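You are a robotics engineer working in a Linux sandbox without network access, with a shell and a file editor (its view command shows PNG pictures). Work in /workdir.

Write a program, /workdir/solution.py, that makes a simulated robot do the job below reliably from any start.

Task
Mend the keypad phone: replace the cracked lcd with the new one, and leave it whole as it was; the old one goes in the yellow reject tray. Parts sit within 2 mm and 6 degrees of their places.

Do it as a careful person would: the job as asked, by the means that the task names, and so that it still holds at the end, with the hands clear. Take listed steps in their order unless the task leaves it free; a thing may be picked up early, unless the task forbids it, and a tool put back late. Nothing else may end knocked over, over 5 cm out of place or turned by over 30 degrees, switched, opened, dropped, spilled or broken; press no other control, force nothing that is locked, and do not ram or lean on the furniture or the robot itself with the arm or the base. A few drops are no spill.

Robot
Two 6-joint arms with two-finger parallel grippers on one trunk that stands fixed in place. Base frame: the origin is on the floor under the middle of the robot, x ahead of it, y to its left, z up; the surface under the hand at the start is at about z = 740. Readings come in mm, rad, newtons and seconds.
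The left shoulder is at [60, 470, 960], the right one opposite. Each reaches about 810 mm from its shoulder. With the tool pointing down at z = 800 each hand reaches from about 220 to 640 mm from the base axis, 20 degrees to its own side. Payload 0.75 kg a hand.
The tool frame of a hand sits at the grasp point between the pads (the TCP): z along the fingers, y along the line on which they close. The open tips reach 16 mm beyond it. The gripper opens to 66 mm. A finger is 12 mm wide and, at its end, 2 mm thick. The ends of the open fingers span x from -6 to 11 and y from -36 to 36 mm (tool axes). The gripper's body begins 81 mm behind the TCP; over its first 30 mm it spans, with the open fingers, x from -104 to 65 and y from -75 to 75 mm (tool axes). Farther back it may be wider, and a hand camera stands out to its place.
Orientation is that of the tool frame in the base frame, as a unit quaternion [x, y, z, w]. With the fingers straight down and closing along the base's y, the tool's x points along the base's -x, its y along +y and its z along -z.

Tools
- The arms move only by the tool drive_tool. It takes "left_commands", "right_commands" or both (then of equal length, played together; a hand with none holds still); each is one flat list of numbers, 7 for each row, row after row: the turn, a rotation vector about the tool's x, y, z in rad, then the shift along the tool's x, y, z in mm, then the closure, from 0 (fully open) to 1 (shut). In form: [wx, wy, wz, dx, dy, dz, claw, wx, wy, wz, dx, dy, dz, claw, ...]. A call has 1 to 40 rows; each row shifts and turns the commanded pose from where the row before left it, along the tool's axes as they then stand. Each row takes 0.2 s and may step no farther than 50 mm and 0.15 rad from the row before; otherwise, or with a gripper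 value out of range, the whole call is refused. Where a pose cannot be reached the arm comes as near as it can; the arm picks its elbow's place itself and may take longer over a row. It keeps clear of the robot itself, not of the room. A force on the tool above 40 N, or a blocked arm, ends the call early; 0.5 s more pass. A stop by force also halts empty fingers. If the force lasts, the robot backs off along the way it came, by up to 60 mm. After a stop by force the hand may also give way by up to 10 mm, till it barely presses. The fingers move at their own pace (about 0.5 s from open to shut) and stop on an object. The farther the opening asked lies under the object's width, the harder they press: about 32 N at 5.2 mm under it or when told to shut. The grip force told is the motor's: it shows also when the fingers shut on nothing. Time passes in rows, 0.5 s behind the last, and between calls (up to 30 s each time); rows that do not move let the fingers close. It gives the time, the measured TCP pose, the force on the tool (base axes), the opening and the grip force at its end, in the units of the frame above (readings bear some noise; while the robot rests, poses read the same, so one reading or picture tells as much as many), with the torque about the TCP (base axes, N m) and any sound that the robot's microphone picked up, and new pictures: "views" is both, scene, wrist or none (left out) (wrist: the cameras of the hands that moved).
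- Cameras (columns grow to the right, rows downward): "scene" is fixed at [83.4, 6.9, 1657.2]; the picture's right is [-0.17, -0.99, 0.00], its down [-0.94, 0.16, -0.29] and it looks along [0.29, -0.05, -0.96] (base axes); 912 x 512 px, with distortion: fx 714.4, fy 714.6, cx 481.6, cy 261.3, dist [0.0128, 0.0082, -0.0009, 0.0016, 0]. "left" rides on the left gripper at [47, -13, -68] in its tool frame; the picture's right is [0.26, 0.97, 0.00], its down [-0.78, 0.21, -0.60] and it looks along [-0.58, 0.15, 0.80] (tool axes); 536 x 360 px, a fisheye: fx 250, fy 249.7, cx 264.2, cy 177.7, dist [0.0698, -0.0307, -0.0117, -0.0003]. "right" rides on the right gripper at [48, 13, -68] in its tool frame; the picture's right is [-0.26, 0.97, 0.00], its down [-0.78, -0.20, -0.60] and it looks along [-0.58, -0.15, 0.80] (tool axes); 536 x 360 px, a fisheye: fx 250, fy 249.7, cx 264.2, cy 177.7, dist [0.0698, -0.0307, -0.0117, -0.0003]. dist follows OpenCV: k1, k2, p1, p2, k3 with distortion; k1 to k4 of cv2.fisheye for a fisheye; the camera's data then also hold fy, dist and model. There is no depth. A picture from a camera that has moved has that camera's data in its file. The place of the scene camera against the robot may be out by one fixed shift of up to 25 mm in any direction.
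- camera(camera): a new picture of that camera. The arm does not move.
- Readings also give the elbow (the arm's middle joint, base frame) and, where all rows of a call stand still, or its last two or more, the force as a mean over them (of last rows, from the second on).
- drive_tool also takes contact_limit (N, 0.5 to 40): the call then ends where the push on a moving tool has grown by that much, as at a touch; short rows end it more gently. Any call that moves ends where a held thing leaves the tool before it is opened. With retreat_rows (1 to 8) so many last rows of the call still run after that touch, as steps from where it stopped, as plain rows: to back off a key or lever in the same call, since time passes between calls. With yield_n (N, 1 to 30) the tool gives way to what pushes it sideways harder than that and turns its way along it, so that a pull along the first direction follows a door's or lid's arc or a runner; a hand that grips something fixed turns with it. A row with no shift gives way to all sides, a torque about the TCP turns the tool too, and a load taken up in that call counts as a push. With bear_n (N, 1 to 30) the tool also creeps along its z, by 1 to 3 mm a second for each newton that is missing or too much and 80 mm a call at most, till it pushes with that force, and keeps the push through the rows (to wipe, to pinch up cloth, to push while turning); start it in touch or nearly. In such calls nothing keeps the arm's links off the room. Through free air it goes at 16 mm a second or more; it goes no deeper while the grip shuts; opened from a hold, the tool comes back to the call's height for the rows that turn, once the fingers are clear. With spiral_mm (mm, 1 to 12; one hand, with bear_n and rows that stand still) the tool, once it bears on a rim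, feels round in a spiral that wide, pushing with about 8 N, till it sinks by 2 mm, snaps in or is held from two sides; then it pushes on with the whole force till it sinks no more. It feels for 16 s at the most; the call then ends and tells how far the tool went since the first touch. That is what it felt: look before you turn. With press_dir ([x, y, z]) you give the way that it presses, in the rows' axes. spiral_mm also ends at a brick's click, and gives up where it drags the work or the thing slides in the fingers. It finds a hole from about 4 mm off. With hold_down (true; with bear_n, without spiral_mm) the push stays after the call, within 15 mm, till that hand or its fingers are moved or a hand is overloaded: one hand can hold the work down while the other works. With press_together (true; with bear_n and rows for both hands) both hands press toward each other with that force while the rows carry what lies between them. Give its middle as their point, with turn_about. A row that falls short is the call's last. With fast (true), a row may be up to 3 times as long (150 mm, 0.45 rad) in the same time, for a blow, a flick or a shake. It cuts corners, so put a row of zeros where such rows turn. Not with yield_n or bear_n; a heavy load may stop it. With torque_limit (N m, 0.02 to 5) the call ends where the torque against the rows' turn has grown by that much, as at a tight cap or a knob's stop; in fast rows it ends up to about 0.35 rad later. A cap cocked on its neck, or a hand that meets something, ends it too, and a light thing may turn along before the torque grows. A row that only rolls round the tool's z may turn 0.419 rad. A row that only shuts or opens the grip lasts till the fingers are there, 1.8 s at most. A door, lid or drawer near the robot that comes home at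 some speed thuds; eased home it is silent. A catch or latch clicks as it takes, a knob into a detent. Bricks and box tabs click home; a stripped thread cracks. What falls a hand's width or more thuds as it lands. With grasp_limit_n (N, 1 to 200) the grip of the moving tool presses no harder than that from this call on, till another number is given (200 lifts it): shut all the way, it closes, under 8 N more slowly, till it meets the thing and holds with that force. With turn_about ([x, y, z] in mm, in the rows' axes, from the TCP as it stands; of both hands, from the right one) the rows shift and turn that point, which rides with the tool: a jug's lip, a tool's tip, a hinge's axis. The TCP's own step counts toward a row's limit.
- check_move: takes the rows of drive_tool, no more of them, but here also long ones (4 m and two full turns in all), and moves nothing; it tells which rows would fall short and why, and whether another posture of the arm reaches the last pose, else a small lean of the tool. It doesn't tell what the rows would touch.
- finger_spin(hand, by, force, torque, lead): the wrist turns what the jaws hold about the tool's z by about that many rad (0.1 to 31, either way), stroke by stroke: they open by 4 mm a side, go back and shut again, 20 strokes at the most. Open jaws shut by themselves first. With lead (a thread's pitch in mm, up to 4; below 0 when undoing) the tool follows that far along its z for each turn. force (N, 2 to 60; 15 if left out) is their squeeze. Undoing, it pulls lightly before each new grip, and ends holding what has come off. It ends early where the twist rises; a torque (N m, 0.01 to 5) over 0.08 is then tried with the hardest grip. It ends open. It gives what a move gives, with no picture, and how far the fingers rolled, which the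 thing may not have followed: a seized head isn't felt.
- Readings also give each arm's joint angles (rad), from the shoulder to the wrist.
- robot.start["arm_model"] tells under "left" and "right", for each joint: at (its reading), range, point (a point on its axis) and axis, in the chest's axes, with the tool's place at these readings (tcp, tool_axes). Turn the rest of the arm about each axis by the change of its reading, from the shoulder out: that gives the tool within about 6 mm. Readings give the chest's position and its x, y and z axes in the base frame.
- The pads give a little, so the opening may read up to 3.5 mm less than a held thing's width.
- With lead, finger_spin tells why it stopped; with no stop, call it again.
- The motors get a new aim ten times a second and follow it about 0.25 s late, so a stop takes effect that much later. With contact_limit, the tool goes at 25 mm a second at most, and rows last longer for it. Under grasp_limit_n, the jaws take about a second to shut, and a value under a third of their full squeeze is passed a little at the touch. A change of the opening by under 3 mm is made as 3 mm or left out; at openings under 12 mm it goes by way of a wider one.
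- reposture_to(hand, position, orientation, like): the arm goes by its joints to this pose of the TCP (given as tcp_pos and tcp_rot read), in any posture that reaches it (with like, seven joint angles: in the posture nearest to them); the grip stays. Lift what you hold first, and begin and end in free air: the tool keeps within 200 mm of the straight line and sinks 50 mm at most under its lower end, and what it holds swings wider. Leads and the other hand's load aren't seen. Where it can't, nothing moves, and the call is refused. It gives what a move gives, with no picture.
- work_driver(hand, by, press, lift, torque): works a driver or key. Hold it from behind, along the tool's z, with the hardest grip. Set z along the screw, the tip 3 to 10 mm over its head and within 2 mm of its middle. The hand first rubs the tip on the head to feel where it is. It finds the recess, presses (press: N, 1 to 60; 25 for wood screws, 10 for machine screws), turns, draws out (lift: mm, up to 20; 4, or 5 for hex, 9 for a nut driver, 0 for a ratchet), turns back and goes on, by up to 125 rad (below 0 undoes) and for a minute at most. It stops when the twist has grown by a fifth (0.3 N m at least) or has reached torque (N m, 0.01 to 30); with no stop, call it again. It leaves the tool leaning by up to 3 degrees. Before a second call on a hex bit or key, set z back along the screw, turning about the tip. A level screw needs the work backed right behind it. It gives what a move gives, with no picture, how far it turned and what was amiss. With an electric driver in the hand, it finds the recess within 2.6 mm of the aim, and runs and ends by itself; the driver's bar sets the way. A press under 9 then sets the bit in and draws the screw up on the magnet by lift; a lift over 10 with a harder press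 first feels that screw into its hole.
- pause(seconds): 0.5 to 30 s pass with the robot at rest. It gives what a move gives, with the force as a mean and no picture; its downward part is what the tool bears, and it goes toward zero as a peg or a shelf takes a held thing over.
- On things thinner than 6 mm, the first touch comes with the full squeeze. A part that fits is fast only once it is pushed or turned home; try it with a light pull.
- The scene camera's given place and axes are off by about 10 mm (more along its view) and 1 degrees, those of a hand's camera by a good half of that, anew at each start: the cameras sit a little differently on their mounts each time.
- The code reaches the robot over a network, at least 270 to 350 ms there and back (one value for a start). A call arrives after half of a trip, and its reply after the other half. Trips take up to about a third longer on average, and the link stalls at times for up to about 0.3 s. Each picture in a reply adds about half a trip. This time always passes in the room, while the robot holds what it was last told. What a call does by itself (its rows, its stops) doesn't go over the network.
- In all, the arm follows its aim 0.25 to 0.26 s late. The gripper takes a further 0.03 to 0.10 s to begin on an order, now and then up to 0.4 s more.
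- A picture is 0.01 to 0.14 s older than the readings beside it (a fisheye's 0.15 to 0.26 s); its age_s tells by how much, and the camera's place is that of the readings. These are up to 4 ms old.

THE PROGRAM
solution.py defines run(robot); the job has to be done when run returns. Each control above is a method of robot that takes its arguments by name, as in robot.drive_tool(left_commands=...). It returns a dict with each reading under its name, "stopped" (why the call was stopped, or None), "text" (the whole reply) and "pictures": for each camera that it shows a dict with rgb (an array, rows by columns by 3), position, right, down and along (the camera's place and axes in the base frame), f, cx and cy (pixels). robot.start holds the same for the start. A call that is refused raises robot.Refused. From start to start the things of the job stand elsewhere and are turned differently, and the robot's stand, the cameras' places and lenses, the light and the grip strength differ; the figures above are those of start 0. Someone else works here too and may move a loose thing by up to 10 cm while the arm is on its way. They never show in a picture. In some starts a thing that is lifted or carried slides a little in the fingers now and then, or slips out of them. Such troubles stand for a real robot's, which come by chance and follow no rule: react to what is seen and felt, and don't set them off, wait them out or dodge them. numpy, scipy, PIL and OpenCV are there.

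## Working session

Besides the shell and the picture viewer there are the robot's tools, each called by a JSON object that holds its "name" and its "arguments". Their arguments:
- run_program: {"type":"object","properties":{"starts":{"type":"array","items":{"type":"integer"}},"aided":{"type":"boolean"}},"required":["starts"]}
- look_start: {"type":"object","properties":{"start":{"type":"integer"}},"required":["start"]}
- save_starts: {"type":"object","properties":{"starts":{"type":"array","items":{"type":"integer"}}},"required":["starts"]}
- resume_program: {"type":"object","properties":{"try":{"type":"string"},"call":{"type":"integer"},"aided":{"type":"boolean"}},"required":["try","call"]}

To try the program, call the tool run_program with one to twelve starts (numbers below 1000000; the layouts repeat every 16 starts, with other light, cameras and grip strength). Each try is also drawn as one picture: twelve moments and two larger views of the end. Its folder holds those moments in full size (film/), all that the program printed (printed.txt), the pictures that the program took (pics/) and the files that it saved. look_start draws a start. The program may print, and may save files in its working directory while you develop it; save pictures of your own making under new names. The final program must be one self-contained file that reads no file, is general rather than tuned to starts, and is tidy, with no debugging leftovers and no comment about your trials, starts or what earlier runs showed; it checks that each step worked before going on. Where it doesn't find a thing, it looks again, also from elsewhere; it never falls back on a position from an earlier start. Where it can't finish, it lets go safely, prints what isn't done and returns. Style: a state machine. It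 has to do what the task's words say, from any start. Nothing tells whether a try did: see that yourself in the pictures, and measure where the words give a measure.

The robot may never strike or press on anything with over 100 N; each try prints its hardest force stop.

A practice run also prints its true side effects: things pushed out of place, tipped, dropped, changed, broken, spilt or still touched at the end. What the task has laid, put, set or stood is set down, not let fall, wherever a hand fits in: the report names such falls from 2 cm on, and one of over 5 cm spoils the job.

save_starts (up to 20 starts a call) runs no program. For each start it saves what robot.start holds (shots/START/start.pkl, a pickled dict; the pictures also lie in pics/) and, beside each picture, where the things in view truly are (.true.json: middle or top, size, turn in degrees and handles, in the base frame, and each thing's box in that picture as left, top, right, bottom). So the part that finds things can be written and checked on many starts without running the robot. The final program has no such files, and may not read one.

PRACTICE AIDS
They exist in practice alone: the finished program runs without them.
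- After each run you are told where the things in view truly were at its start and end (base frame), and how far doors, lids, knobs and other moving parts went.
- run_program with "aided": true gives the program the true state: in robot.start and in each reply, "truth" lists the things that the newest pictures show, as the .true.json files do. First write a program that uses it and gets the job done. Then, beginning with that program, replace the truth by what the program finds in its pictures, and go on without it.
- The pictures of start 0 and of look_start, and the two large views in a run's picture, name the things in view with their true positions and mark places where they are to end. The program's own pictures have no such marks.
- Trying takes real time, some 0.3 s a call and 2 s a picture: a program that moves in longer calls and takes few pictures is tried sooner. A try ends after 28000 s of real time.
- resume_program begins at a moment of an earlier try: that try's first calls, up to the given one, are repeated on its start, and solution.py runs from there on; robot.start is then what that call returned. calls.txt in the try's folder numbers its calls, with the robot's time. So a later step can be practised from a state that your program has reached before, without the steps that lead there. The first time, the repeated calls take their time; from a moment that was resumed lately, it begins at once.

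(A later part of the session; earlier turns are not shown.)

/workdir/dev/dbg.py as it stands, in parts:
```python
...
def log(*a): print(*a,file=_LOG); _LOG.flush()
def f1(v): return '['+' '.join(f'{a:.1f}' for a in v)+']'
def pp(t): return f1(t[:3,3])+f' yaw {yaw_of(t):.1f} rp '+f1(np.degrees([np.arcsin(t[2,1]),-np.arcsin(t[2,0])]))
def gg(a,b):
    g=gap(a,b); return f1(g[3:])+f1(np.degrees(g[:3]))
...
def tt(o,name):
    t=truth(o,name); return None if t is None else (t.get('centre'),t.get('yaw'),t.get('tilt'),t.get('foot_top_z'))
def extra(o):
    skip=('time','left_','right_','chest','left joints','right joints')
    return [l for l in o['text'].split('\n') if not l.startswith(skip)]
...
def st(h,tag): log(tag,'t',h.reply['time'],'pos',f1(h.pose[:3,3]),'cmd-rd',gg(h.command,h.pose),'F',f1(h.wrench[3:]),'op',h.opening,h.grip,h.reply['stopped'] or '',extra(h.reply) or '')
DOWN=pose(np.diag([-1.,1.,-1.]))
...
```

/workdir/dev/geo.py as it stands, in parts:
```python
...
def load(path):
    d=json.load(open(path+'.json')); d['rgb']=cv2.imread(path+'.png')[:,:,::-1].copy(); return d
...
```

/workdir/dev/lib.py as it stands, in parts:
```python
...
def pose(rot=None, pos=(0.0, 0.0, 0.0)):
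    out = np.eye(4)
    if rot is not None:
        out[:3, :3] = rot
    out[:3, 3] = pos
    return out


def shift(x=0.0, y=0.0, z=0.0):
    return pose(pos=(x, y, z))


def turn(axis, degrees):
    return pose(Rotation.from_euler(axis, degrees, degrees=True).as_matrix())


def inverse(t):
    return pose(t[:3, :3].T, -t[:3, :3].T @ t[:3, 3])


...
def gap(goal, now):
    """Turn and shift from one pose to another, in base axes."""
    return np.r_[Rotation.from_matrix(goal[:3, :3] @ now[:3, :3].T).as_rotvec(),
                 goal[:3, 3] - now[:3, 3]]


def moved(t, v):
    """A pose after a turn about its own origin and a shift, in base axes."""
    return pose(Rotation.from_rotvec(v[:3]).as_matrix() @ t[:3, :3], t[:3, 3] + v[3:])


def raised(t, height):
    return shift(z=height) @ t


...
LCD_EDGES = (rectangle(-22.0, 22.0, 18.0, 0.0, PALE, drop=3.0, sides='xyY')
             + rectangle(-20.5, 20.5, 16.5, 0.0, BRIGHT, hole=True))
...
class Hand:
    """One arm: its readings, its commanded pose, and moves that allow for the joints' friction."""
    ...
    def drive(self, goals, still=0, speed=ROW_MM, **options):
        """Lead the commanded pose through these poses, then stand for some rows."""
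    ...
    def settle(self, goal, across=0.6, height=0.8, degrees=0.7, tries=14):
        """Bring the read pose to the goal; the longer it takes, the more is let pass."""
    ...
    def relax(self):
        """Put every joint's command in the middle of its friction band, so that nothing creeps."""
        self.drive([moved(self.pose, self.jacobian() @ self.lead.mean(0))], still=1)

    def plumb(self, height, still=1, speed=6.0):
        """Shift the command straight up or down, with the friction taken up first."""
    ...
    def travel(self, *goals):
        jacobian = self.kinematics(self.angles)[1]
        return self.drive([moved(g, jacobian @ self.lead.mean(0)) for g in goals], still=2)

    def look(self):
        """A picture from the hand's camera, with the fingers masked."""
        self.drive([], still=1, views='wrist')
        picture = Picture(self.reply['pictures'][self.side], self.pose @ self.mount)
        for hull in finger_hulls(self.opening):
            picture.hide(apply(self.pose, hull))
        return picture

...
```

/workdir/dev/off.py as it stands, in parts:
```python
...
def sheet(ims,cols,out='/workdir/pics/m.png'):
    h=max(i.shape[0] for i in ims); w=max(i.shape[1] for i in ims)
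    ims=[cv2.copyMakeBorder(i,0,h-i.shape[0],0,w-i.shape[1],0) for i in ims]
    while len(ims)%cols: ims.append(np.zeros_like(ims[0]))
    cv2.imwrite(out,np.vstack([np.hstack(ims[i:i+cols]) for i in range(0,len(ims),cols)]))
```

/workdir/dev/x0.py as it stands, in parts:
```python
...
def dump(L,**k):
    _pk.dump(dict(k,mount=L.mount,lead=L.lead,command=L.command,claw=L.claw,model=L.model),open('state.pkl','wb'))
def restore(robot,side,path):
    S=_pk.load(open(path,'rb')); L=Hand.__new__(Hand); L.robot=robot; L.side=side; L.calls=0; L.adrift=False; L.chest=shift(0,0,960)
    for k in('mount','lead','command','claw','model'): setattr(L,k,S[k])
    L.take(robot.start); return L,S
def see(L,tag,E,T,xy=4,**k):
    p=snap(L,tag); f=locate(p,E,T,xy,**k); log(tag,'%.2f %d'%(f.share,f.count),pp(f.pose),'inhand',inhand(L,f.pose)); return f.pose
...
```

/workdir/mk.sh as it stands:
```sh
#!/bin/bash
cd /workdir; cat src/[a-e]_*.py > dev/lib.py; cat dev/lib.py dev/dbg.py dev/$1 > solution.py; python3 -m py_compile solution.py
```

```bash
cd /workdir; cat > dev/e14b.py <<'E'
def slide(L,T,C,H,f0,n=22):
    for i in range(n):
        miss=gap(T,L.pose); fz=L.wrench[5]-f0
        log('    ',pp(inverse(C)@L.pose@H),'lead',gg(L.command,L.pose),'F',f1(L.wrench[3:]),extra(L.reply) or '')
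        if miss[5]>-0.8: return i
        step=np.zeros(6); lat=np.hypot(*miss[3:5])
        step[3:5]=miss[3:5]*min(1.2,1.2/lat); step[2]=0.7*miss[2]; step[:2]=0.3*miss[:2]
        step[5]=np.clip((fz-4.0)*0.25,-0.8,0.6)
        L.drive([moved(L.command,step)],still=1)
    return None
def run(robot):
    L,S=restore(robot,'left','/workdir/runs/017_start9/state.pkl'); W,H,G=S['W'],S['H'],S['G']; C=G@H
    for k,(dx,dy) in enumerate([(0,1.2),(1.5,0),(0,-1.5),(-1.2,-1.2),(1.2,1.2),(-1.2,1.2)]):
        T=C@inverse(H); A=C@shift(dx,dy,0)@inverse(H)
        L.travel(raised(A,25),raised(A,8)); L.settle(raised(A,5),1.0,1.0,tries=5); L.plumb(-1.5); f0=L.wrench[5]
        log('== try',dx,dy,f0)
        n=slide(L,T,C,H,2.5); log('  steps',n)
        X=see(L,'pressed',LCD_EDGES,L.pose@H); log('  seen in seat',pp(inverse(C)@X),tt(L.reply,'cracked lcd'),f1(L.wrench[3:]))
        L.relax(); L.plumb(10); st(L,'  up')
        if L.opening<30: return
        H=inverse(L.pose)@see(L,'up',LCD_EDGES,L.pose@H)
E
cat dev/x0.py dev/e14b.py > dev/e14.py; ./mk.sh e14.py
```

```text
(no output)
```

{"name": "resume_program", "arguments": {"try": "017_start9", "call": 138, "aided": true}}

```text
start 9: the program ran to its end; ended at 442 s after 169 calls; force stops 0; side effects: kp old is still touched; picture: runs/020_start9/film.png
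truly, at the start (base frame, mm): key mat middle [376.0, 53.0, 772.0], turned -90.0 degrees; keypad phone body middle [376.0, 80.0, 764.0], turned -90.0 degrees; new lcd middle [323.0, 258.0, 754.0], turned -74.0 degrees; fascia middle [376.0, 80.0, 770.0], turned -90.0 degrees; cracked lcd middle [376.0, 100.0, 770.0], turned -90.0 degrees; yellow reject tray top [342.0, -118.0, 744.0], turned -74.0 degrees; reject tray middle [342.0, -118.0, 751.0], turned -74.0 degrees; spares board middle [321.0, 265.0, 746.0], turned -74.0 degrees; keypad leaflet middle [676.0, -8.0, 873.0], turned -96.0 degrees; black test plug middle [395.0, -420.0, 745.0], turned -90.0 degrees
truly, at the end (base frame, mm): key mat middle [461.0, 53.0, 744.0], turned -90.0 degrees; keypad phone body middle [376.0, 80.0, 764.0], turned -90.0 degrees; new lcd middle [323.0, 258.0, 754.0], turned -74.0 degrees; fascia middle [281.0, 78.0, 743.0], turned -90.0 degrees; cracked lcd middle [378.0, 98.0, 782.0], turned -90.0 degrees; yellow reject tray top [342.0, -118.0, 744.0], turned -74.0 degrees; spares board middle [321.0, 265.0, 746.0], turned -74.0 degrees; reject tray middle [342.0, -118.0, 751.0], turned -74.0 degrees; black test plug middle [395.0, -420.0, 745.0], turned -90.0 degrees; keypad leaflet middle [676.0, -8.0, 873.0], turned -96.0 degrees; black test lead middle [268.0, -470.0, 742.0]; black test plug middle [395.0, -520.0, 745.0], turned -90.0 degrees; supply switch middle [536.0, -503.0, 817.0], slid to 0.0 (shut 0.0, open 14.0)
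truly, parts that move: supply switch slides from 0 (shut) to 14 (open) mm: 0 at the start, 0 to 0 on the way, 0 at the end
```

```bash
cd /workdir; cat runs/020_start9/log.txt
```

```text
== try 0 1.2 5.9
     [-0.9 -0.4 0.8] yaw -0.0 rp [-0.4 0.2] lead [-0.4 2.7 -1.4][0.3 0.4 0.2] F [0.5 -2.3 5.9] 
  steps 0
pressed 0.80 69 [376.3 108.0 771.8] yaw -92.4 rp [-0.1 1.4] inhand [1.6 -0.0 3.4] yaw -0.1 rp [-0.1 -0.3]
  seen in seat [-0.8 -0.3 1.1] yaw -0.2 rp [-0.8 0.1] ([376.0, 101.0, 771.0], -90.0, 1, [768.0, 774.0]) [2.0 -1.8 7.7]
  up t 228.8 pos [375.7 106.0 792.7] cmd-rd [7.0 -9.0 21.5][-2.1 -1.7 -0.1] F [-0.3 -0.7 -3.9] op 34.8 33.1  
up 0.80 69 [375.9 108.2 780.7] yaw -92.3 rp [-0.1 1.5] inhand [1.6 -0.0 3.5] yaw -0.1 rp [-0.1 -0.3]
== try 1.5 0 10.7
     [0.2 -2.4 2.2] yaw -0.1 rp [-0.2 0.4] lead [-0.2 -1.5 0.4][-0.0 0.1 -0.2] F [-1.1 1.8 10.7] 
     [0.2 -2.4 2.3] yaw -0.1 rp [-0.2 0.4] lead [1.0 -1.4 0.9][-0.1 0.0 -0.1] F [-4.6 4.7 8.0] 
     [0.2 -2.5 2.2] yaw -0.1 rp [-0.5 0.4] lead [2.1 -1.3 1.4][-0.3 -0.3 -0.0] F [-2.3 3.1 7.8] 
     [0.2 -2.5 2.2] yaw -0.1 rp [-0.5 0.4] lead [3.3 -1.2 1.7][-0.5 -0.4 0.1] F [-4.9 5.4 7.5] 
     [0.2 -2.4 2.2] yaw -0.1 rp [-0.5 0.4] lead [4.4 -1.0 2.0][-0.6 -0.6 0.2] F [-3.6 4.3 8.1] 
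     [0.4 -2.0 1.9] yaw -0.1 rp [-0.4 0.2] lead [5.2 -0.7 2.7][-0.5 -0.6 0.3] F [-1.2 0.8 9.5] 
     [1.0 -1.3 2.1] yaw -0.1 rp [-0.2 0.0] lead [5.8 0.2 3.1][-0.4 -0.6 0.3] F [-3.4 1.8 6.4] 
     [-0.3 0.5 1.8] yaw 0.1 rp [-0.2 -0.1] lead [4.8 -0.4 3.4][-0.3 -0.7 0.1] F [-1.0 1.0 3.1] 
     [-0.2 0.7 1.7] yaw 0.1 rp [-0.2 -0.1] lead [3.9 -0.6 2.7][-0.2 -0.7 0.1] F [-1.4 0.3 5.5] 
     [-0.1 0.8 1.5] yaw 0.0 rp [-0.1 -0.2] lead [3.0 -0.7 2.6][-0.1 -0.7 0.1] F [-1.0 0.5 6.5] 
     [0.0 0.8 1.4] yaw 0.0 rp [-0.1 -0.2] lead [2.1 -0.6 2.7][-0.1 -0.8 0.1] F [0.7 -1.1 7.3] 
     [0.3 0.7 1.2] yaw 0.0 rp [0.5 0.1] lead [1.4 -0.3 3.1][-0.3 -0.2 0.0] F [4.1 -4.9 8.4] 
     [0.3 0.6 1.2] yaw 0.0 rp [0.5 0.1] lead [0.8 0.2 3.6][-0.3 -0.0 0.0] F [3.7 -4.9 7.3] 
     [0.2 0.4 1.3] yaw -0.1 rp [0.4 0.1] lead [0.4 0.5 3.7][-0.3 0.0 0.2] F [5.9 -6.8 5.5] 
     [0.0 0.3 1.3] yaw -0.1 rp [0.4 0.1] lead [0.2 0.6 3.4][-0.3 0.2 0.3] F [4.9 -6.3 6.9] 
     [-0.2 0.2 1.3] yaw 0.0 rp [0.1 -0.3] lead [-0.1 0.3 3.5][-0.0 -0.0 0.2] F [1.2 -2.7 6.9] 
     [-0.2 0.0 1.4] yaw -0.1 rp [0.1 -0.3] lead [-0.1 0.0 3.5][0.1 -0.0 0.3] F [0.7 -1.4 5.6] 
     [-0.2 0.0 1.5] yaw -0.1 rp [0.1 -0.3] lead [-0.0 -0.3 3.2][0.2 0.0 0.4] F [0.9 -0.7 5.0] 
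     [-0.5 -0.2 1.6] yaw 0.2 rp [-0.1 -0.1] lead [0.2 -0.8 2.7][0.1 -0.1 0.2] F [-1.3 1.5 3.1] 
     [-0.4 -0.2 1.7] yaw 0.2 rp [-0.1 -0.1] lead [0.5 -1.2 1.8][0.1 -0.1 0.1] F [-1.4 2.7 4.2] 
     [-0.4 -0.1 1.5] yaw 0.2 rp [-0.1 -0.1] lead [0.6 -1.6 1.5][0.1 -0.1 -0.1] F [-3.3 4.2 5.8] 
     [-0.2 -0.0 1.5] yaw 0.2 rp [-0.1 -0.0] lead [0.7 -1.8 1.3][0.1 -0.2 -0.2] F [-3.7 3.9 6.6] 
  steps None
pressed 0.79 69 [376.5 107.4 771.9] yaw -92.3 rp [0.9 1.2] inhand [1.6 -0.0 3.7] yaw -0.0 rp [-0.2 -0.7]
  seen in seat [-0.3 -0.1 1.1] yaw -0.1 rp [0.1 -0.1] ([376.0, 100.0, 771.0], -90.0, 0, [768.0, 773.0]) [-3.0 2.6 6.5]
  up t 272.6 pos [377.0 104.4 792.5] cmd-rd [5.8 -8.1 21.8][-1.9 -1.5 0.0] F [-0.3 0.1 -4.4] op 34.8 32.8  
up 0.79 69 [377.5 106.5 780.7] yaw -92.3 rp [1.0 1.0] inhand [1.6 -0.1 3.7] yaw 0.0 rp [-0.2 -0.7]
== try 0 -1.5 5.2
     [-1.8 -3.6 2.3] yaw 0.2 rp [-0.1 0.0] lead [0.7 -3.1 2.8][-0.3 -0.3 -0.2] F [-3.2 4.0 5.2] 
     [-1.7 -3.5 2.3] yaw 0.1 rp [-0.1 0.2] lead [1.7 -3.6 2.5][-0.5 -0.3 -0.3] F [-4.2 6.8 4.9] 
     [-1.8 -3.3 2.2] yaw -0.1 rp [-0.2 0.4] lead [2.5 -4.2 2.2][-0.7 -0.5 -0.1] F [-5.9 7.2 7.1] 
     [-1.2 -2.8 2.2] yaw -0.0 rp [-0.1 0.2] lead [3.2 -4.1 2.3][-0.6 -0.4 -0.1] F [-4.7 4.8 7.7] 
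     [-1.0 -2.6 2.2] yaw -0.0 rp [-0.1 0.2] lead [4.1 -4.4 2.6][-0.7 -0.4 -0.1] F [-4.8 5.2 6.9] 
     [-0.5 -2.2 2.0] yaw -0.3 rp [0.0 0.1] lead [4.8 -4.3 2.9][-0.7 -0.4 0.1] F [-6.7 7.4 7.7] 
     [-0.2 0.9 1.5] yaw -0.2 rp [0.1 0.0] lead [2.9 -4.2 3.7][-0.6 -0.3 0.2] F [-4.5 5.5 6.4] 
     [0.0 1.0 1.5] yaw -0.2 rp [0.1 0.0] lead [1.7 -4.1 3.7][-0.6 -0.3 0.4] F [-2.8 2.9 5.6] 
     [0.1 1.0 1.5] yaw -0.2 rp [0.1 0.0] lead [0.5 -3.8 3.5][-0.6 -0.2 0.5] F [-2.4 3.9 6.3] 
     [0.6 0.7 1.3] yaw 0.1 rp [0.0 -0.2] lead [-0.3 -3.2 3.6][-0.4 -0.3 0.3] F [3.1 -2.7 7.2] 
     [0.6 0.6 1.2] yaw 0.2 rp [-0.1 -0.3] lead [-1.1 -2.4 3.9][-0.3 -0.4 0.2] F [5.3 -4.7 7.5] 
     [0.6 0.5 1.3] yaw 0.3 rp [0.3 -0.4] lead [-1.6 -1.8 4.0][-0.0 -0.1 -0.1] F [5.1 -6.2 7.0] 
     [-0.2 0.0 1.5] yaw -0.0 rp [0.0 -0.2] lead [-1.6 -1.9 4.0][-0.1 -0.2 0.1] F [1.5 -1.0 5.3] 
     [-0.3 -0.1 1.6] yaw -0.0 rp [0.0 -0.2] lead [-1.5 -2.2 3.6][-0.1 -0.2 0.1] F [2.2 -1.0 4.3] 
     [-0.3 -0.1 1.6] yaw -0.0 rp [0.0 -0.2] lead [-1.4 -2.5 3.0][0.0 -0.2 0.1] F [2.2 -1.9 4.3] 
     [-0.3 -0.1 1.6] yaw -0.0 rp [0.0 -0.2] lead [-1.3 -2.9 2.5][0.1 -0.2 0.1] F [2.2 -2.0 5.2] 
     [-0.4 -0.1 1.7] yaw 0.1 rp [0.0 -0.0] lead [-1.1 -3.3 2.0][-0.0 -0.2 -0.0] F [-2.9 3.1 4.5] 
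     [-0.3 -0.1 1.6] yaw 0.2 rp [0.0 -0.0] lead [-1.0 -3.7 1.6][-0.0 -0.2 -0.2] F [-1.5 2.2 4.2] 
     [-0.2 -0.0 1.6] yaw 0.2 rp [0.0 -0.0] lead [-1.0 -3.9 1.1][0.0 -0.2 -0.3] F [-2.1 2.7 5.3] 
     [-0.1 0.0 1.6] yaw 0.2 rp [0.0 -0.0] lead [-0.9 -4.0 0.8][0.0 -0.2 -0.5] F [-0.9 3.9 6.1] 
     [0.0 0.1 1.5] yaw 0.2 rp [-0.1 0.2] lead [-1.0 -3.9 0.8][-0.2 -0.3 -0.6] F [-4.9 5.6 7.9] 
     [0.7 0.6 1.2] yaw -0.2 rp [0.1 0.0] lead [-1.5 -3.2 1.4][-0.1 -0.2 -0.4] F [0.5 -0.3 8.6] 
  steps None
pressed 0.79 69 [377.0 106.9 771.6] yaw -92.4 rp [0.8 1.3] inhand [1.5 -0.0 3.9] yaw 0.1 rp [-0.2 -0.8]
  seen in seat [0.2 0.5 0.8] yaw -0.2 rp [0.1 0.0] ([376.0, 99.0, 771.0], -90.0, 0, [768.0, 773.0]) [3.2 -1.7 9.4]
  up t 315.8 pos [376.5 104.8 794.4] cmd-rd [5.7 -7.6 20.0][-1.9 -1.5 0.1] F [0.3 -0.3 -4.3] op 34.8 32.5  
up 0.79 69 [377.0 107.0 782.7] yaw -92.6 rp [0.7 1.4] inhand [1.6 -0.0 3.8] yaw 0.0 rp [-0.4 -0.9]
== try -1.2 -1.2 2.0
     [-2.5 -2.3 2.1] yaw 0.1 rp [-0.2 0.3] lead [0.1 -2.9 3.8][-0.2 -0.3 -0.4] F [-2.9 4.9 2.0] 
     [-2.6 -2.3 2.0] yaw 0.1 rp [-0.2 0.4] lead [0.8 -3.8 3.1][-0.4 -0.4 -0.4] F [-3.3 6.3 5.0] 
     [-2.5 -2.1 1.8] yaw -0.2 rp [-0.3 0.5] lead [1.3 -4.6 3.0][-0.6 -0.5 -0.2] F [-4.9 6.5 7.3] 
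     [-2.2 -1.5 1.8] yaw 0.2 rp [-0.2 0.4] lead [1.6 -5.2 3.2][-0.6 -0.6 -0.5] F [-4.4 4.9 6.5] 
     [-1.3 -0.9 1.6] yaw 0.2 rp [-0.2 0.3] lead [1.7 -5.3 3.4][-0.7 -0.5 -0.7] F [-5.8 8.4 7.9] 
     [-0.2 0.1 1.6] yaw -0.3 rp [0.1 0.1] lead [1.4 -5.2 3.7][-0.5 -0.4 -0.3] F [-3.9 5.6 5.5] 
     [0.1 0.2 1.7] yaw -0.5 rp [0.2 0.0] lead [1.3 -5.2 3.5][-0.5 -0.2 0.1] F [-4.7 5.7 4.9] 
     [0.3 0.3 1.6] yaw -0.2 rp [0.0 0.2] lead [1.0 -4.7 3.2][-0.6 -0.4 0.2] F [-4.0 6.6 5.6] 
     [0.7 0.3 1.4] yaw -0.0 rp [0.0 0.2] lead [0.6 -3.9 3.1][-0.7 -0.3 0.1] F [-4.9 6.8 4.7] 
     [0.8 0.3 1.4] yaw -0.0 rp [0.0 0.2] lead [0.3 -2.8 2.7][-0.7 -0.3 0.1] F [0.2 -1.6 6.2] 
     [0.8 0.5 1.2] yaw -0.0 rp [0.0 -0.2] lead [-0.2 -1.9 2.8][-0.5 -0.3 0.2] F [3.8 -3.3 9.6] 
     [0.7 0.4 1.2] yaw -0.0 rp [0.1 -0.2] lead [-0.6 -1.0 3.4][-0.3 -0.3 0.2] F [5.8 -5.1 9.0] 
     [0.7 0.2 1.1] yaw 0.1 rp [0.2 -0.5] lead [-0.9 -0.3 4.0][-0.0 -0.2 0.1] F [4.6 -6.0 7.5] 
     [0.1 0.0 1.2] yaw 0.1 rp [0.1 -0.4] lead [-0.9 -0.1 4.2][0.0 -0.2 0.1] F [2.5 -3.9 5.1] 
     [-0.1 -0.1 1.3] yaw -0.0 rp [0.1 -0.2] lead [-0.7 -0.1 3.7][0.0 -0.2 0.1] F [4.1 -3.7 7.3] 
     [-0.2 -0.1 1.3] yaw -0.1 rp [0.1 -0.2] lead [-0.6 -0.4 3.9][0.1 -0.1 0.2] F [4.1 -3.0 6.5] 
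     [-0.2 -0.1 1.3] yaw -0.0 rp [0.1 -0.2] lead [-0.4 -0.6 3.9][0.1 -0.1 0.2] F [3.6 -4.6 5.4] 
     [-0.3 -0.1 1.4] yaw -0.1 rp [0.1 -0.2] lead [-0.3 -1.0 3.5][0.2 -0.1 0.3] F [-0.8 -0.3 4.3] 
     [-0.2 -0.0 1.4] yaw -0.0 rp [0.1 -0.2] lead [-0.2 -1.2 3.0][0.3 -0.0 0.3] F [0.0 0.6 4.7] 
     [-0.4 -0.2 1.4] yaw 0.1 rp [0.2 0.0] lead [0.1 -1.7 2.5][0.1 0.1 0.2] F [-0.9 2.7 3.4] 
     [-0.4 -0.0 1.4] yaw -0.0 rp [0.1 0.1] lead [0.1 -2.1 1.8][0.0 0.0 0.2] F [-3.0 4.3 5.5] 
     [-0.3 -0.0 1.4] yaw -0.0 rp [0.1 0.1] lead [0.2 -2.4 1.5][0.0 0.1 0.2] F [-2.6 2.4 5.2] 
  steps None
pressed 0.80 70 [376.5 107.6 771.8] yaw -92.1 rp [0.6 1.3] inhand [1.6 -0.0 3.9] yaw 0.1 rp [-0.4 -1.2]
  seen in seat [-0.4 -0.1 1.0] yaw 0.1 rp [-0.1 0.0] ([376.0, 100.0, 771.0], -90.0, 0, [768.0, 773.0]) [-3.7 5.4 8.5]
  up t 356.7 pos [376.5 104.0 795.2] cmd-rd [6.3 -8.0 20.1][-1.8 -1.6 -0.0] F [0.5 -0.9 -4.2] op 34.8 32.5  
up 0.80 70 [376.9 106.3 783.6] yaw -92.1 rp [0.8 1.0] inhand [1.5 -0.0 3.9] yaw 0.0 rp [-0.5 -1.3]
== try 1.2 1.2 2.5
     [0.3 0.4 2.5] yaw 0.1 rp [-0.4 0.1] lead [2.4 -0.6 3.5][-0.4 -0.4 0.3] F [-0.2 1.1 2.5] 
     [-0.3 0.1 1.8] yaw 0.1 rp [-0.4 0.1] lead [2.1 -0.7 3.4][-0.4 -0.5 0.3] F [1.9 -2.8 3.2] 
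     [-0.3 0.2 1.6] yaw 0.1 rp [-0.4 0.1] lead [1.8 -1.0 2.8][-0.5 -0.6 0.2] F [-1.9 2.7 4.6] 
     [0.3 1.0 1.3] yaw -0.0 rp [-0.1 -0.1] lead [0.8 -0.7 2.6][-0.3 -0.5 0.2] F [2.4 -2.4 8.2] 
     [0.4 1.0 1.3] yaw 0.2 rp [-0.1 -0.1] lead [-0.4 -0.2 3.0][-0.2 -0.6 0.1] F [2.2 -2.9 9.5] 
     [0.2 0.8 1.4] yaw 0.2 rp [0.1 -0.2] lead [-1.3 0.0 3.5][-0.1 -0.4 -0.0] F [4.3 -5.7 8.0] 
     [-0.1 -0.1 1.4] yaw 0.2 rp [0.1 -0.3] lead [-1.3 -0.0 3.9][0.1 -0.3 -0.1] F [6.5 -7.6 6.3] 
     [-0.2 -0.2 1.4] yaw 0.2 rp [0.1 -0.3] lead [-1.1 -0.4 3.8][0.2 -0.3 -0.2] F [6.4 -6.5 5.4] 
     [-0.2 -0.3 1.5] yaw 0.2 rp [0.1 -0.3] lead [-0.7 -0.7 3.5][0.3 -0.3 -0.3] F [5.7 -6.4 5.1] 
     [-0.3 -0.4 1.5] yaw -0.0 rp [0.1 -0.2] lead [-0.2 -1.1 3.1][0.2 -0.2 -0.3] F [-1.2 0.4 2.7] 
     [-0.3 -0.5 1.6] yaw -0.1 rp [0.1 -0.2] lead [0.4 -1.4 2.2][0.3 -0.2 -0.2] F [-2.7 2.5 3.5] 
     [-0.2 -0.4 1.6] yaw -0.2 rp [0.1 -0.2] lead [0.9 -1.7 1.5][0.3 -0.2 -0.0] F [-2.2 3.8 3.9] 
     [-0.1 -0.2 1.5] yaw -0.2 rp [0.0 -0.1] lead [1.2 -1.8 0.9][0.3 -0.2 0.1] F [-4.0 5.3 6.8] 
     [0.0 -0.2 1.5] yaw -0.2 rp [0.0 -0.1] lead [1.4 -1.8 1.0][0.3 -0.2 0.2] F [-4.3 4.2 6.4] 
     [0.2 0.0 1.4] yaw -0.2 rp [-0.0 -0.0] lead [1.5 -1.6 1.1][0.3 -0.3 0.3] F [-5.0 6.3 6.9] 
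     [0.3 0.1 1.6] yaw 0.3 rp [0.2 0.2] lead [1.4 -1.1 1.1][0.1 -0.0 -0.0] F [-3.9 5.1 8.4] 
     [0.0 -0.1 1.6] yaw -0.0 rp [0.1 0.3] lead [1.5 -1.0 1.5][-0.1 -0.0 0.1] F [-3.9 3.8 4.8] 
     [0.0 -0.1 1.6] yaw 0.1 rp [-0.1 0.3] lead [1.6 -0.8 1.1][-0.2 -0.2 0.0] F [-1.9 2.3 6.3] 
     [0.1 -0.1 1.6] yaw 0.1 rp [-0.0 0.2] lead [1.8 -0.6 1.1][-0.1 -0.2 -0.0] F [-1.2 2.3 5.9] 
     [0.2 -0.1 1.6] yaw 0.1 rp [-0.0 0.2] lead [1.9 -0.2 0.9][-0.2 -0.2 -0.1] F [-1.9 1.9 7.4] 
     [0.3 0.0 1.6] yaw -0.1 rp [-0.0 0.2] lead [2.0 0.2 1.1][-0.2 -0.2 0.0] F [-2.2 2.0 6.7] 
     [0.3 0.1 1.5] yaw -0.1 rp [-0.0 0.2] lead [1.9 0.7 1.3][-0.3 -0.2 0.1] F [-1.9 1.3 6.8] 
  steps None
pressed 0.81 71 [376.6 107.3 772.1] yaw -92.3 rp [0.7 1.4] inhand [1.5 -0.0 4.0] yaw 0.1 rp [-0.3 -1.4]
  seen in seat [-0.1 0.1 1.4] yaw -0.1 rp [-0.1 0.2] ([376.0, 100.0, 771.0], -90.0, 0, [768.0, 773.0]) [-0.3 -0.4 8.8]
  up t 396.3 pos [377.3 103.1 796.1] cmd-rd [6.0 -7.0 19.6][-1.6 -1.5 -0.0] F [2.6 -1.7 -3.2] op 34.8 32.9  
up 0.80 70 [377.7 105.6 784.4] yaw -92.2 rp [0.7 1.2] inhand [1.5 -0.0 3.9] yaw 0.1 rp [-0.5 -1.5]
== try -1.2 1.2 1.0
     [-0.7 -0.4 1.8] yaw 0.1 rp [-0.3 0.1] lead [3.0 1.4 3.5][-0.1 -0.3 0.3] F [-1.8 0.2 1.0] 
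     [-0.6 -0.3 1.5] yaw 0.1 rp [-0.3 0.1] lead [3.3 0.7 3.0][-0.1 -0.4 0.3] F [-3.9 1.9 3.2] 
     [-0.1 0.7 1.5] yaw 0.0 rp [-0.1 -0.1] lead [2.6 0.5 2.2][0.0 -0.3 0.3] F [-0.7 -0.7 5.8] 
     [-0.1 0.8 1.4] yaw 0.0 rp [-0.1 -0.1] lead [1.7 0.5 2.1][0.1 -0.4 0.3] F [-0.4 -0.8 6.3] 
     [-0.0 0.9 1.4] yaw 0.0 rp [-0.1 -0.1] lead [0.7 0.5 2.0][0.1 -0.4 0.3] F [2.1 -3.5 7.8] 
     [-0.0 0.9 1.4] yaw 0.0 rp [-0.1 -0.1] lead [-0.4 0.6 2.4][0.1 -0.4 0.3] F [2.7 -4.1 7.3] 
     [0.0 0.8 1.3] yaw 0.2 rp [-0.0 -0.1] lead [-1.4 0.6 2.7][0.2 -0.4 0.1] F [4.5 -5.4 7.4] 
     [-0.1 0.8 1.3] yaw 0.2 rp [-0.0 -0.1] lead [-2.3 0.6 2.9][0.2 -0.4 0.0] F [4.9 -6.0 8.0] 
     [-0.3 0.6 1.4] yaw 0.2 rp [-0.0 -0.1] lead [-3.0 0.3 3.2][0.3 -0.4 -0.1] F [4.6 -6.7 6.7] 
     [-0.6 0.2 1.4] yaw 0.2 rp [0.2 -0.1] lead [-3.3 -0.3 3.2][0.3 -0.2 -0.3] F [6.7 -7.0 5.2] 
     [-0.5 -0.1 1.4] yaw 0.2 rp [0.3 0.0] lead [-3.3 -0.9 2.9][0.2 -0.0 -0.4] F [2.8 -2.6 5.6] 
     [-0.5 -0.2 1.4] yaw 0.0 rp [0.3 0.0] lead [-3.0 -1.4 2.7][0.2 0.1 -0.3] F [3.4 -2.3 5.1] 
     [-0.5 -0.2 1.5] yaw 0.0 rp [0.3 0.0] lead [-2.8 -1.9 2.2][0.2 0.2 -0.3] F [3.1 -2.7 5.5] 
     [-0.5 -0.3 1.5] yaw 0.0 rp [0.3 0.0] lead [-2.4 -2.5 2.0][0.2 0.3 -0.3] F [1.0 -0.1 6.1] 
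     [-0.4 -0.3 1.5] yaw -0.2 rp [0.1 0.1] lead [-2.0 -2.9 1.9][0.1 0.1 -0.1] F [-2.2 3.7 4.9] 
     [-0.3 -0.2 1.5] yaw -0.2 rp [0.1 0.1] lead [-1.7 -3.3 1.5][0.1 0.1 0.0] F [-2.5 4.4 5.6] 
     [-0.2 -0.1 1.4] yaw -0.1 rp [-0.1 0.3] lead [-1.6 -3.5 1.3][-0.1 -0.0 0.0] F [-4.2 5.7 7.5] 
     [-0.0 -0.1 1.4] yaw -0.1 rp [-0.1 0.3] lead [-1.4 -3.4 1.6][-0.2 -0.0 0.1] F [-0.9 3.3 7.1] 
     [0.1 -0.0 1.3] yaw 0.0 rp [-0.1 0.3] lead [-1.4 -3.3 1.8][-0.3 -0.1 0.1] F [-1.1 2.0 6.7] 
     [0.2 -0.0 1.3] yaw 0.0 rp [-0.1 0.3] lead [-1.4 -3.0 1.9][-0.3 -0.1 0.0] F [0.1 2.2 6.1] 
     [0.2 -0.0 1.3] yaw 0.1 rp [-0.2 0.2] lead [-1.3 -2.7 1.8][-0.3 -0.2 -0.0] F [-0.1 1.0 6.8] 
     [0.2 0.1 1.3] yaw 0.1 rp [-0.2 0.2] lead [-1.4 -2.4 1.9][-0.4 -0.2 -0.1] F [-0.7 2.8 6.6] 
  steps None
pressed 0.80 70 [376.5 107.0 771.8] yaw -92.1 rp [0.7 1.2] inhand [1.5 -0.0 3.9] yaw 0.1 rp [-0.4 -1.7]
  seen in seat [0.2 0.0 1.0] yaw 0.1 rp [-0.0 -0.1] ([376.0, 100.0, 771.0], -90.0, 0, [768.0, 773.0]) [1.8 -1.3 7.5]
  up t 441.0 pos [377.9 102.4 794.9] cmd-rd [5.6 -7.3 21.1][-1.9 -1.7 0.0] F [0.6 0.0 -4.9] op 34.8 33.0  
up 0.80 70 [378.5 104.8 783.3] yaw -92.1 rp [0.9 0.9] inhand [1.5 -0.0 3.9] yaw 0.0 rp [-0.5 -1.8]
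```

```bash
cd /workdir; cat > dev/e15b.py <<'E'
def run(robot):
    L=Hand(robot,'left'); R=Hand(robot,'right'); out=[]
    def keep(tag,o,cam): out.append(dict(tag=tag,data=o['pictures'][cam],truth=o.get('truth'),pose=None if cam=='scene' else (L if cam=='left' else R).pose))
    for h,s in((L,1),(R,-1)):
        h.travel(shift(230,430*s,1030)@DOWN); st(h,'rest')
    keep('scene',robot.camera(camera='scene'),'scene')
    for h,s in((L,1),(R,-1)):
        for k,(x,y,z,t) in enumerate([(290,130,960,5),(330,130,960,-20)]):
            h.travel(shift(x,y*s,z)@DOWN@turn('y',t)); st(h,'view'); h.look(); keep(h.side+str(k),h.reply,h.side)
        h.travel(shift(230,430*s,1030)@DOWN)
    _pk.dump(out,open('sv.pkl','wb'))
E
cat dev/x0.py dev/e15b.py > dev/e15.py; ./mk.sh e15.py
```

```text
(no output)
```

{"name": "run_program", "arguments": {"starts": [0,1,2,3,4,5,10,12], "aided": true}}

```text
start 0: the program ran to its end; ended at 30 s after 13 calls; force stops 0; side effects: none; picture: runs/021_start0/film.png
truly, at the start (base frame, mm): key mat middle [376.0, 4.0, 772.0], turned -90.0 degrees; keypad phone body middle [376.0, 30.0, 764.0], turned -90.0 degrees; new lcd middle [496.0, 260.0, 754.0], turned -78.0 degrees; fascia middle [376.0, 30.0, 770.0], turned -90.0 degrees; cracked lcd middle [376.0, 50.0, 770.0], turned -90.0 degrees; yellow reject tray top [366.0, -208.0, 744.0], turned -65.0 degrees; reject tray middle [366.0, -208.0, 751.0], turned -65.0 degrees; keypad leaflet middle [577.0, -61.0, 873.0], turned -94.0 degrees; spares board middle [494.0, 267.0, 746.0], turned -78.0 degrees
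truly, at the end (base frame, mm): key mat middle [376.0, 4.0, 772.0], turned -90.0 degrees; keypad phone body middle [376.0, 30.0, 764.0], turned -90.0 degrees; new lcd middle [496.0, 260.0, 754.0], turned -78.0 degrees; fascia middle [376.0, 30.0, 770.0], turned -90.0 degrees; cracked lcd middle [376.0, 50.0, 770.0], turned -90.0 degrees; yellow reject tray top [366.0, -208.0, 744.0], turned -65.0 degrees; black test lead middle [268.0, -520.0, 742.0]; black test plug middle [395.0, -470.0, 745.0], turned -90.0 degrees; black test plug middle [395.0, -570.0, 745.0], turned -90.0 degrees; reject tray middle [366.0, -208.0, 751.0], turned -65.0 degrees; supply switch middle [536.0, -553.0, 817.0], slid to 0.0 (shut 0.0, open 14.0); spares board middle [494.0, 267.0, 746.0], turned -78.0 degrees
truly, parts that move: supply switch slides from 0 (shut) to 14 (open) mm: 0 at the start, 0 to 0 on the way, 0 at the end

start 1: the program ran to its end; ended at 30 s after 13 calls; force stops 0; side effects: none; picture: runs/021_start1/film.png
truly, at the start (base frame, mm): key mat middle [376.0, 53.0, 772.0], turned -90.0 degrees; keypad phone body middle [376.0, 80.0, 764.0], turned -90.0 degrees; new lcd middle [278.0, 168.0, 754.0], turned -66.0 degrees; fascia middle [376.0, 80.0, 770.0], turned -90.0 degrees; cracked lcd middle [376.0, 100.0, 770.0], turned -90.0 degrees; yellow reject tray top [351.0, -85.0, 744.0], turned -116.0 degrees; spares board middle [275.0, 174.0, 746.0], turned -66.0 degrees; reject tray middle [351.0, -85.0, 751.0], turned -116.0 degrees; keypad leaflet middle [614.0, 11.0, 873.0], turned -84.0 degrees
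truly, at the end (base frame, mm): key mat middle [376.0, 53.0, 772.0], turned -90.0 degrees; keypad phone body middle [376.0, 80.0, 764.0], turned -90.0 degrees; new lcd middle [278.0, 168.0, 754.0], turned -66.0 degrees; fascia middle [376.0, 80.0, 770.0], turned -90.0 degrees; cracked lcd middle [376.0, 100.0, 770.0], turned -90.0 degrees; yellow reject tray top [351.0, -85.0, 744.0], turned -116.0 degrees; black test lead middle [268.0, -470.0, 742.0]; black test plug middle [395.0, -420.0, 745.0], turned -90.0 degrees; black test plug middle [395.0, -520.0, 745.0], turned -90.0 degrees; supply switch middle [536.0, -503.0, 817.0], slid to 0.0 (shut 0.0, open 14.0); spares board middle [275.0, 174.0, 746.0], turned -66.0 degrees
truly, parts that move: supply switch slides from 0 (shut) to 14 (open) mm: 0 at the start, 0 to 0 on the way, 0 at the end

start 2: the program ran to its end; ended at 31 s after 13 calls; force stops 0; side effects: none; picture: runs/021_start2/film.png
truly, at the start (base frame, mm): key mat middle [376.0, -47.0, 772.0], turned -90.0 degrees; keypad phone body middle [376.0, -20.0, 764.0], turned -90.0 degrees; new lcd middle [397.0, 142.0, 754.0], turned -53.0 degrees; fascia middle [376.0, -20.0, 770.0], turned -90.0 degrees; cracked lcd middle [376.0, 0.0, 770.0], turned -90.0 degrees; yellow reject tray top [320.0, -284.0, 744.0], turned -88.0 degrees; spares board middle [393.0, 147.0, 746.0], turned -53.0 degrees; reject tray middle [320.0, -284.0, 751.0], turned -88.0 degrees; keypad leaflet middle [594.0, -58.0, 873.0], turned -94.0 degrees
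truly, at the end (base frame, mm): key mat middle [376.0, -47.0, 772.0], turned -90.0 degrees; keypad phone body middle [376.0, -20.0, 764.0], turned -90.0 degrees; new lcd middle [397.0, 142.0, 754.0], turned -53.0 degrees; fascia middle [376.0, -20.0, 770.0], turned -90.0 degrees; cracked lcd middle [376.0, 0.0, 770.0], turned -90.0 degrees; yellow reject tray top [320.0, -284.0, 744.0], turned -88.0 degrees; black test lead middle [268.0, -570.0, 742.0]; reject tray middle [320.0, -284.0, 751.0], turned -88.0 degrees; black test plug middle [395.0, -520.0, 745.0], turned -90.0 degrees; supply switch middle [536.0, -603.0, 817.0], slid to 0.0 (shut 0.0, open 14.0); spares board middle [393.0, 147.0, 746.0], turned -53.0 degrees
truly, parts that move: supply switch slides from 0 (shut) to 14 (open) mm: 0 at the start, 0 to 0 on the way, 0 at the end

start 3: the program ran to its end; ended at 31 s after 13 calls; force stops 0; side effects: none; picture: runs/021_start3/film.png
truly, at the start (base frame, mm): key mat middle [376.0, 104.0, 772.0], turned -90.0 degrees; keypad phone body middle [376.0, 130.0, 764.0], turned -90.0 degrees; new lcd middle [333.0, 344.0, 754.0], turned -120.0 degrees; fascia middle [376.0, 130.0, 770.0], turned -90.0 degrees; cracked lcd middle [376.0, 150.0, 770.0], turned -90.0 degrees; yellow reject tray top [373.0, -145.0, 744.0], turned -121.0 degrees; reject tray middle [373.0, -145.0, 751.0], turned -121.0 degrees; keypad leaflet middle [638.0, 38.0, 873.0], turned -106.0 degrees; spares board middle [337.0, 350.0, 746.0], turned -120.0 degrees; black test plug middle [395.0, -370.0, 745.0], turned -90.0 degrees; black test lead middle [268.0, -420.0, 742.0]
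truly, at the end (base frame, mm): key mat middle [376.0, 104.0, 772.0], turned -90.0 degrees; keypad phone body middle [376.0, 130.0, 764.0], turned -90.0 degrees; new lcd middle [333.0, 344.0, 754.0], turned -120.0 degrees; fascia middle [376.0, 130.0, 770.0], turned -90.0 degrees; cracked lcd middle [376.0, 150.0, 770.0], turned -90.0 degrees; yellow reject tray top [373.0, -145.0, 744.0], turned -121.0 degrees; black test lead middle [268.0, -420.0, 742.0]; spares board middle [337.0, 350.0, 746.0], turned -120.0 degrees; black test plug middle [395.0, -470.0, 745.0], turned -90.0 degrees; black test plug middle [395.0, -370.0, 745.0], turned -90.0 degrees; supply switch middle [536.0, -453.0, 817.0], slid to 0.0 (shut 0.0, open 14.0); reject tray middle [373.0, -145.0, 751.0], turned -121.0 degrees
truly, parts that move: supply switch slides from 0 (shut) to 14 (open) mm: 0 at the start, 0 to 0 on the way, 0 at the end

start 4: the program ran to its end; ended at 32 s after 13 calls; force stops 0; side effects: none; picture: runs/021_start4/film.png
truly, at the start (base frame, mm): key mat middle [426.0, -46.0, 772.0], turned -90.0 degrees; keypad phone body middle [426.0, -20.0, 764.0], turned -90.0 degrees; new lcd middle [352.0, 119.0, 754.0], turned -58.0 degrees; fascia middle [426.0, -20.0, 770.0], turned -90.0 degrees; cracked lcd middle [426.0, 0.0, 770.0], turned -90.0 degrees; yellow reject tray top [425.0, -213.0, 744.0], turned -59.0 degrees; reject tray middle [425.0, -213.0, 751.0], turned -59.0 degrees; spares board middle [348.0, 125.0, 746.0], turned -58.0 degrees; keypad leaflet middle [707.0, -92.0, 873.0], turned -75.0 degrees; black test plug middle [445.0, -520.0, 745.0], turned -90.0 degrees
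truly, at the end (base frame, mm): key mat middle [426.0, -46.0, 772.0], turned -90.0 degrees; keypad phone body middle [426.0, -20.0, 764.0], turned -90.0 degrees; new lcd middle [352.0, 119.0, 754.0], turned -58.0 degrees; fascia middle [426.0, -20.0, 770.0], turned -90.0 degrees; cracked lcd middle [426.0, 0.0, 770.0], turned -90.0 degrees; yellow reject tray top [425.0, -213.0, 744.0], turned -59.0 degrees; black test lead middle [318.0, -570.0, 742.0]; black test plug middle [445.0, -520.0, 745.0], turned -90.0 degrees; black test plug middle [445.0, -620.0, 745.0], turned -90.0 degrees; reject tray middle [425.0, -213.0, 751.0], turned -59.0 degrees; spares board middle [348.0, 125.0, 746.0], turned -58.0 degrees
truly, parts that move: supply switch slides from 0 (shut) to 14 (open) mm: 0 at the start, 0 to 0 on the way, 0 at the end

start 5: the program ran to its end; ended at 30 s after 13 calls; force stops 0; side effects: none; picture: runs/021_start5/film.png
truly, at the start (base frame, mm): key mat middle [426.0, 53.0, 772.0], turned -90.0 degrees; keypad phone body middle [426.0, 80.0, 764.0], turned -90.0 degrees; new lcd middle [359.0, 332.0, 754.0], turned -56.0 degrees; fascia middle [426.0, 80.0, 770.0], turned -90.0 degrees; cracked lcd middle [426.0, 100.0, 770.0], turned -90.0 degrees; yellow reject tray top [543.0, -161.0, 744.0], turned -100.0 degrees; spares board middle [356.0, 338.0, 746.0], turned -56.0 degrees; reject tray middle [543.0, -161.0, 751.0], turned -100.0 degrees; keypad leaflet middle [746.0, 24.0, 873.0], turned -96.0 degrees
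truly, at the end (base frame, mm): key mat middle [426.0, 53.0, 772.0], turned -90.0 degrees; keypad phone body middle [426.0, 80.0, 764.0], turned -90.0 degrees; new lcd middle [359.0, 332.0, 754.0], turned -56.0 degrees; fascia middle [426.0, 80.0, 770.0], turned -90.0 degrees; cracked lcd middle [426.0, 100.0, 770.0], turned -90.0 degrees; yellow reject tray top [543.0, -161.0, 744.0], turned -100.0 degrees; black test lead middle [318.0, -470.0, 742.0]; spares board middle [356.0, 338.0, 746.0], turned -56.0 degrees; black test plug middle [445.0, -420.0, 745.0], turned -90.0 degrees; black test plug middle [445.0, -520.0, 745.0], turned -90.0 degrees; supply switch middle [586.0, -503.0, 817.0], slid to 0.0 (shut 0.0, open 14.0)
truly, parts that move: supply switch slides from 0 (shut) to 14 (open) mm: 0 at the start, 0 to 0 on the way, 0 at the end

start 10: the program ran to its end; ended at 30 s after 13 calls; force stops 0; side effects: none; picture: runs/021_start10/film.png
truly, at the start (base frame, mm): key mat middle [476.0, 53.0, 772.0], turned -90.0 degrees; keypad phone body middle [476.0, 80.0, 764.0], turned -90.0 degrees; new lcd middle [567.0, 301.0, 754.0], turned -102.0 degrees; fascia middle [476.0, 80.0, 770.0], turned -90.0 degrees; cracked lcd middle [476.0, 100.0, 770.0], turned -90.0 degrees; yellow reject tray top [424.0, -85.0, 744.0], turned -58.0 degrees; reject tray middle [424.0, -85.0, 751.0], turned -58.0 degrees; spares board middle [568.0, 308.0, 746.0], turned -102.0 degrees; keypad leaflet middle [769.0, 161.0, 873.0], turned -78.0 degrees; black test plug middle [495.0, -420.0, 745.0], turned -90.0 degrees
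truly, at the end (base frame, mm): key mat middle [476.0, 53.0, 772.0], turned -90.0 degrees; keypad phone body middle [476.0, 80.0, 764.0], turned -90.0 degrees; new lcd middle [567.0, 301.0, 754.0], turned -102.0 degrees; fascia middle [476.0, 80.0, 770.0], turned -90.0 degrees; cracked lcd middle [476.0, 100.0, 770.0], turned -90.0 degrees; yellow reject tray top [424.0, -85.0, 744.0], turned -58.0 degrees; black test lead middle [368.0, -470.0, 742.0]; black test plug middle [495.0, -420.0, 745.0], turned -90.0 degrees; black test plug middle [495.0, -520.0, 745.0], turned -90.0 degrees

start 12: the program ran to its end; ended at 30 s after 13 calls; force stops 0; side effects: none; picture: runs/021_start12/film.png
truly, at the start (base frame, mm): key mat middle [426.0, -96.0, 772.0], turned -90.0 degrees; keypad phone body middle [426.0, -70.0, 764.0], turned -90.0 degrees; new lcd middle [500.0, 164.0, 754.0], turned -95.0 degrees; fascia middle [426.0, -70.0, 770.0], turned -90.0 degrees; cracked lcd middle [426.0, -50.0, 770.0], turned -90.0 degrees; yellow reject tray top [521.0, 7.0, 744.0], turned 101.0 degrees; reject tray middle [521.0, 7.0, 751.0], turned 101.0 degrees; spares board middle [501.0, 171.0, 746.0], turned -95.0 degrees; keypad leaflet middle [729.0, -13.0, 873.0], turned -96.0 degrees
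truly, at the end (base frame, mm): key mat middle [426.0, -96.0, 772.0], turned -90.0 degrees; keypad phone body middle [426.0, -70.0, 764.0], turned -90.0 degrees; new lcd middle [500.0, 164.0, 754.0], turned -95.0 degrees; fascia middle [426.0, -70.0, 770.0], turned -90.0 degrees; cracked lcd middle [426.0, -50.0, 770.0], turned -90.0 degrees; yellow reject tray top [521.0, 7.0, 744.0], turned 101.0 degrees; black test lead middle [318.0, -620.0, 742.0]; black test plug middle [445.0, -570.0, 745.0], turned -90.0 degrees; black test plug middle [445.0, -670.0, 745.0], turned -90.0 degrees
```

```bash
cd /workdir/dev; cat > t15.py <<'E'
from off import *
ims=[]
for s in (0,1,2,3,4,5,10,12):
    R=pickle.load(open(f'/workdir/runs/021_start{s}/sv.pkl','rb'))
    im=cv2.resize(R[0]['data']['rgb'][:,:,::-1],None,fx=0.6,fy=0.6,interpolation=cv2.INTER_AREA); cv2.putText(im,str(s),(5,20),0,0.7,(0,255,255),2); ims.append(im)
sheet(ims,3)
ims=[]
for s in (0,5,12):
    R=pickle.load(open(f'/workdir/runs/021_start{s}/sv.pkl','rb'))
    ims+=[cv2.resize(r['data']['rgb'][:,:,::-1],None,fx=0.75,fy=0.75,interpolation=cv2.INTER_AREA) for r in R[1:]]
sheet(ims,4,'/workdir/pics/m2.png')
E
python3 t15.py
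```

```text
(no output)
```

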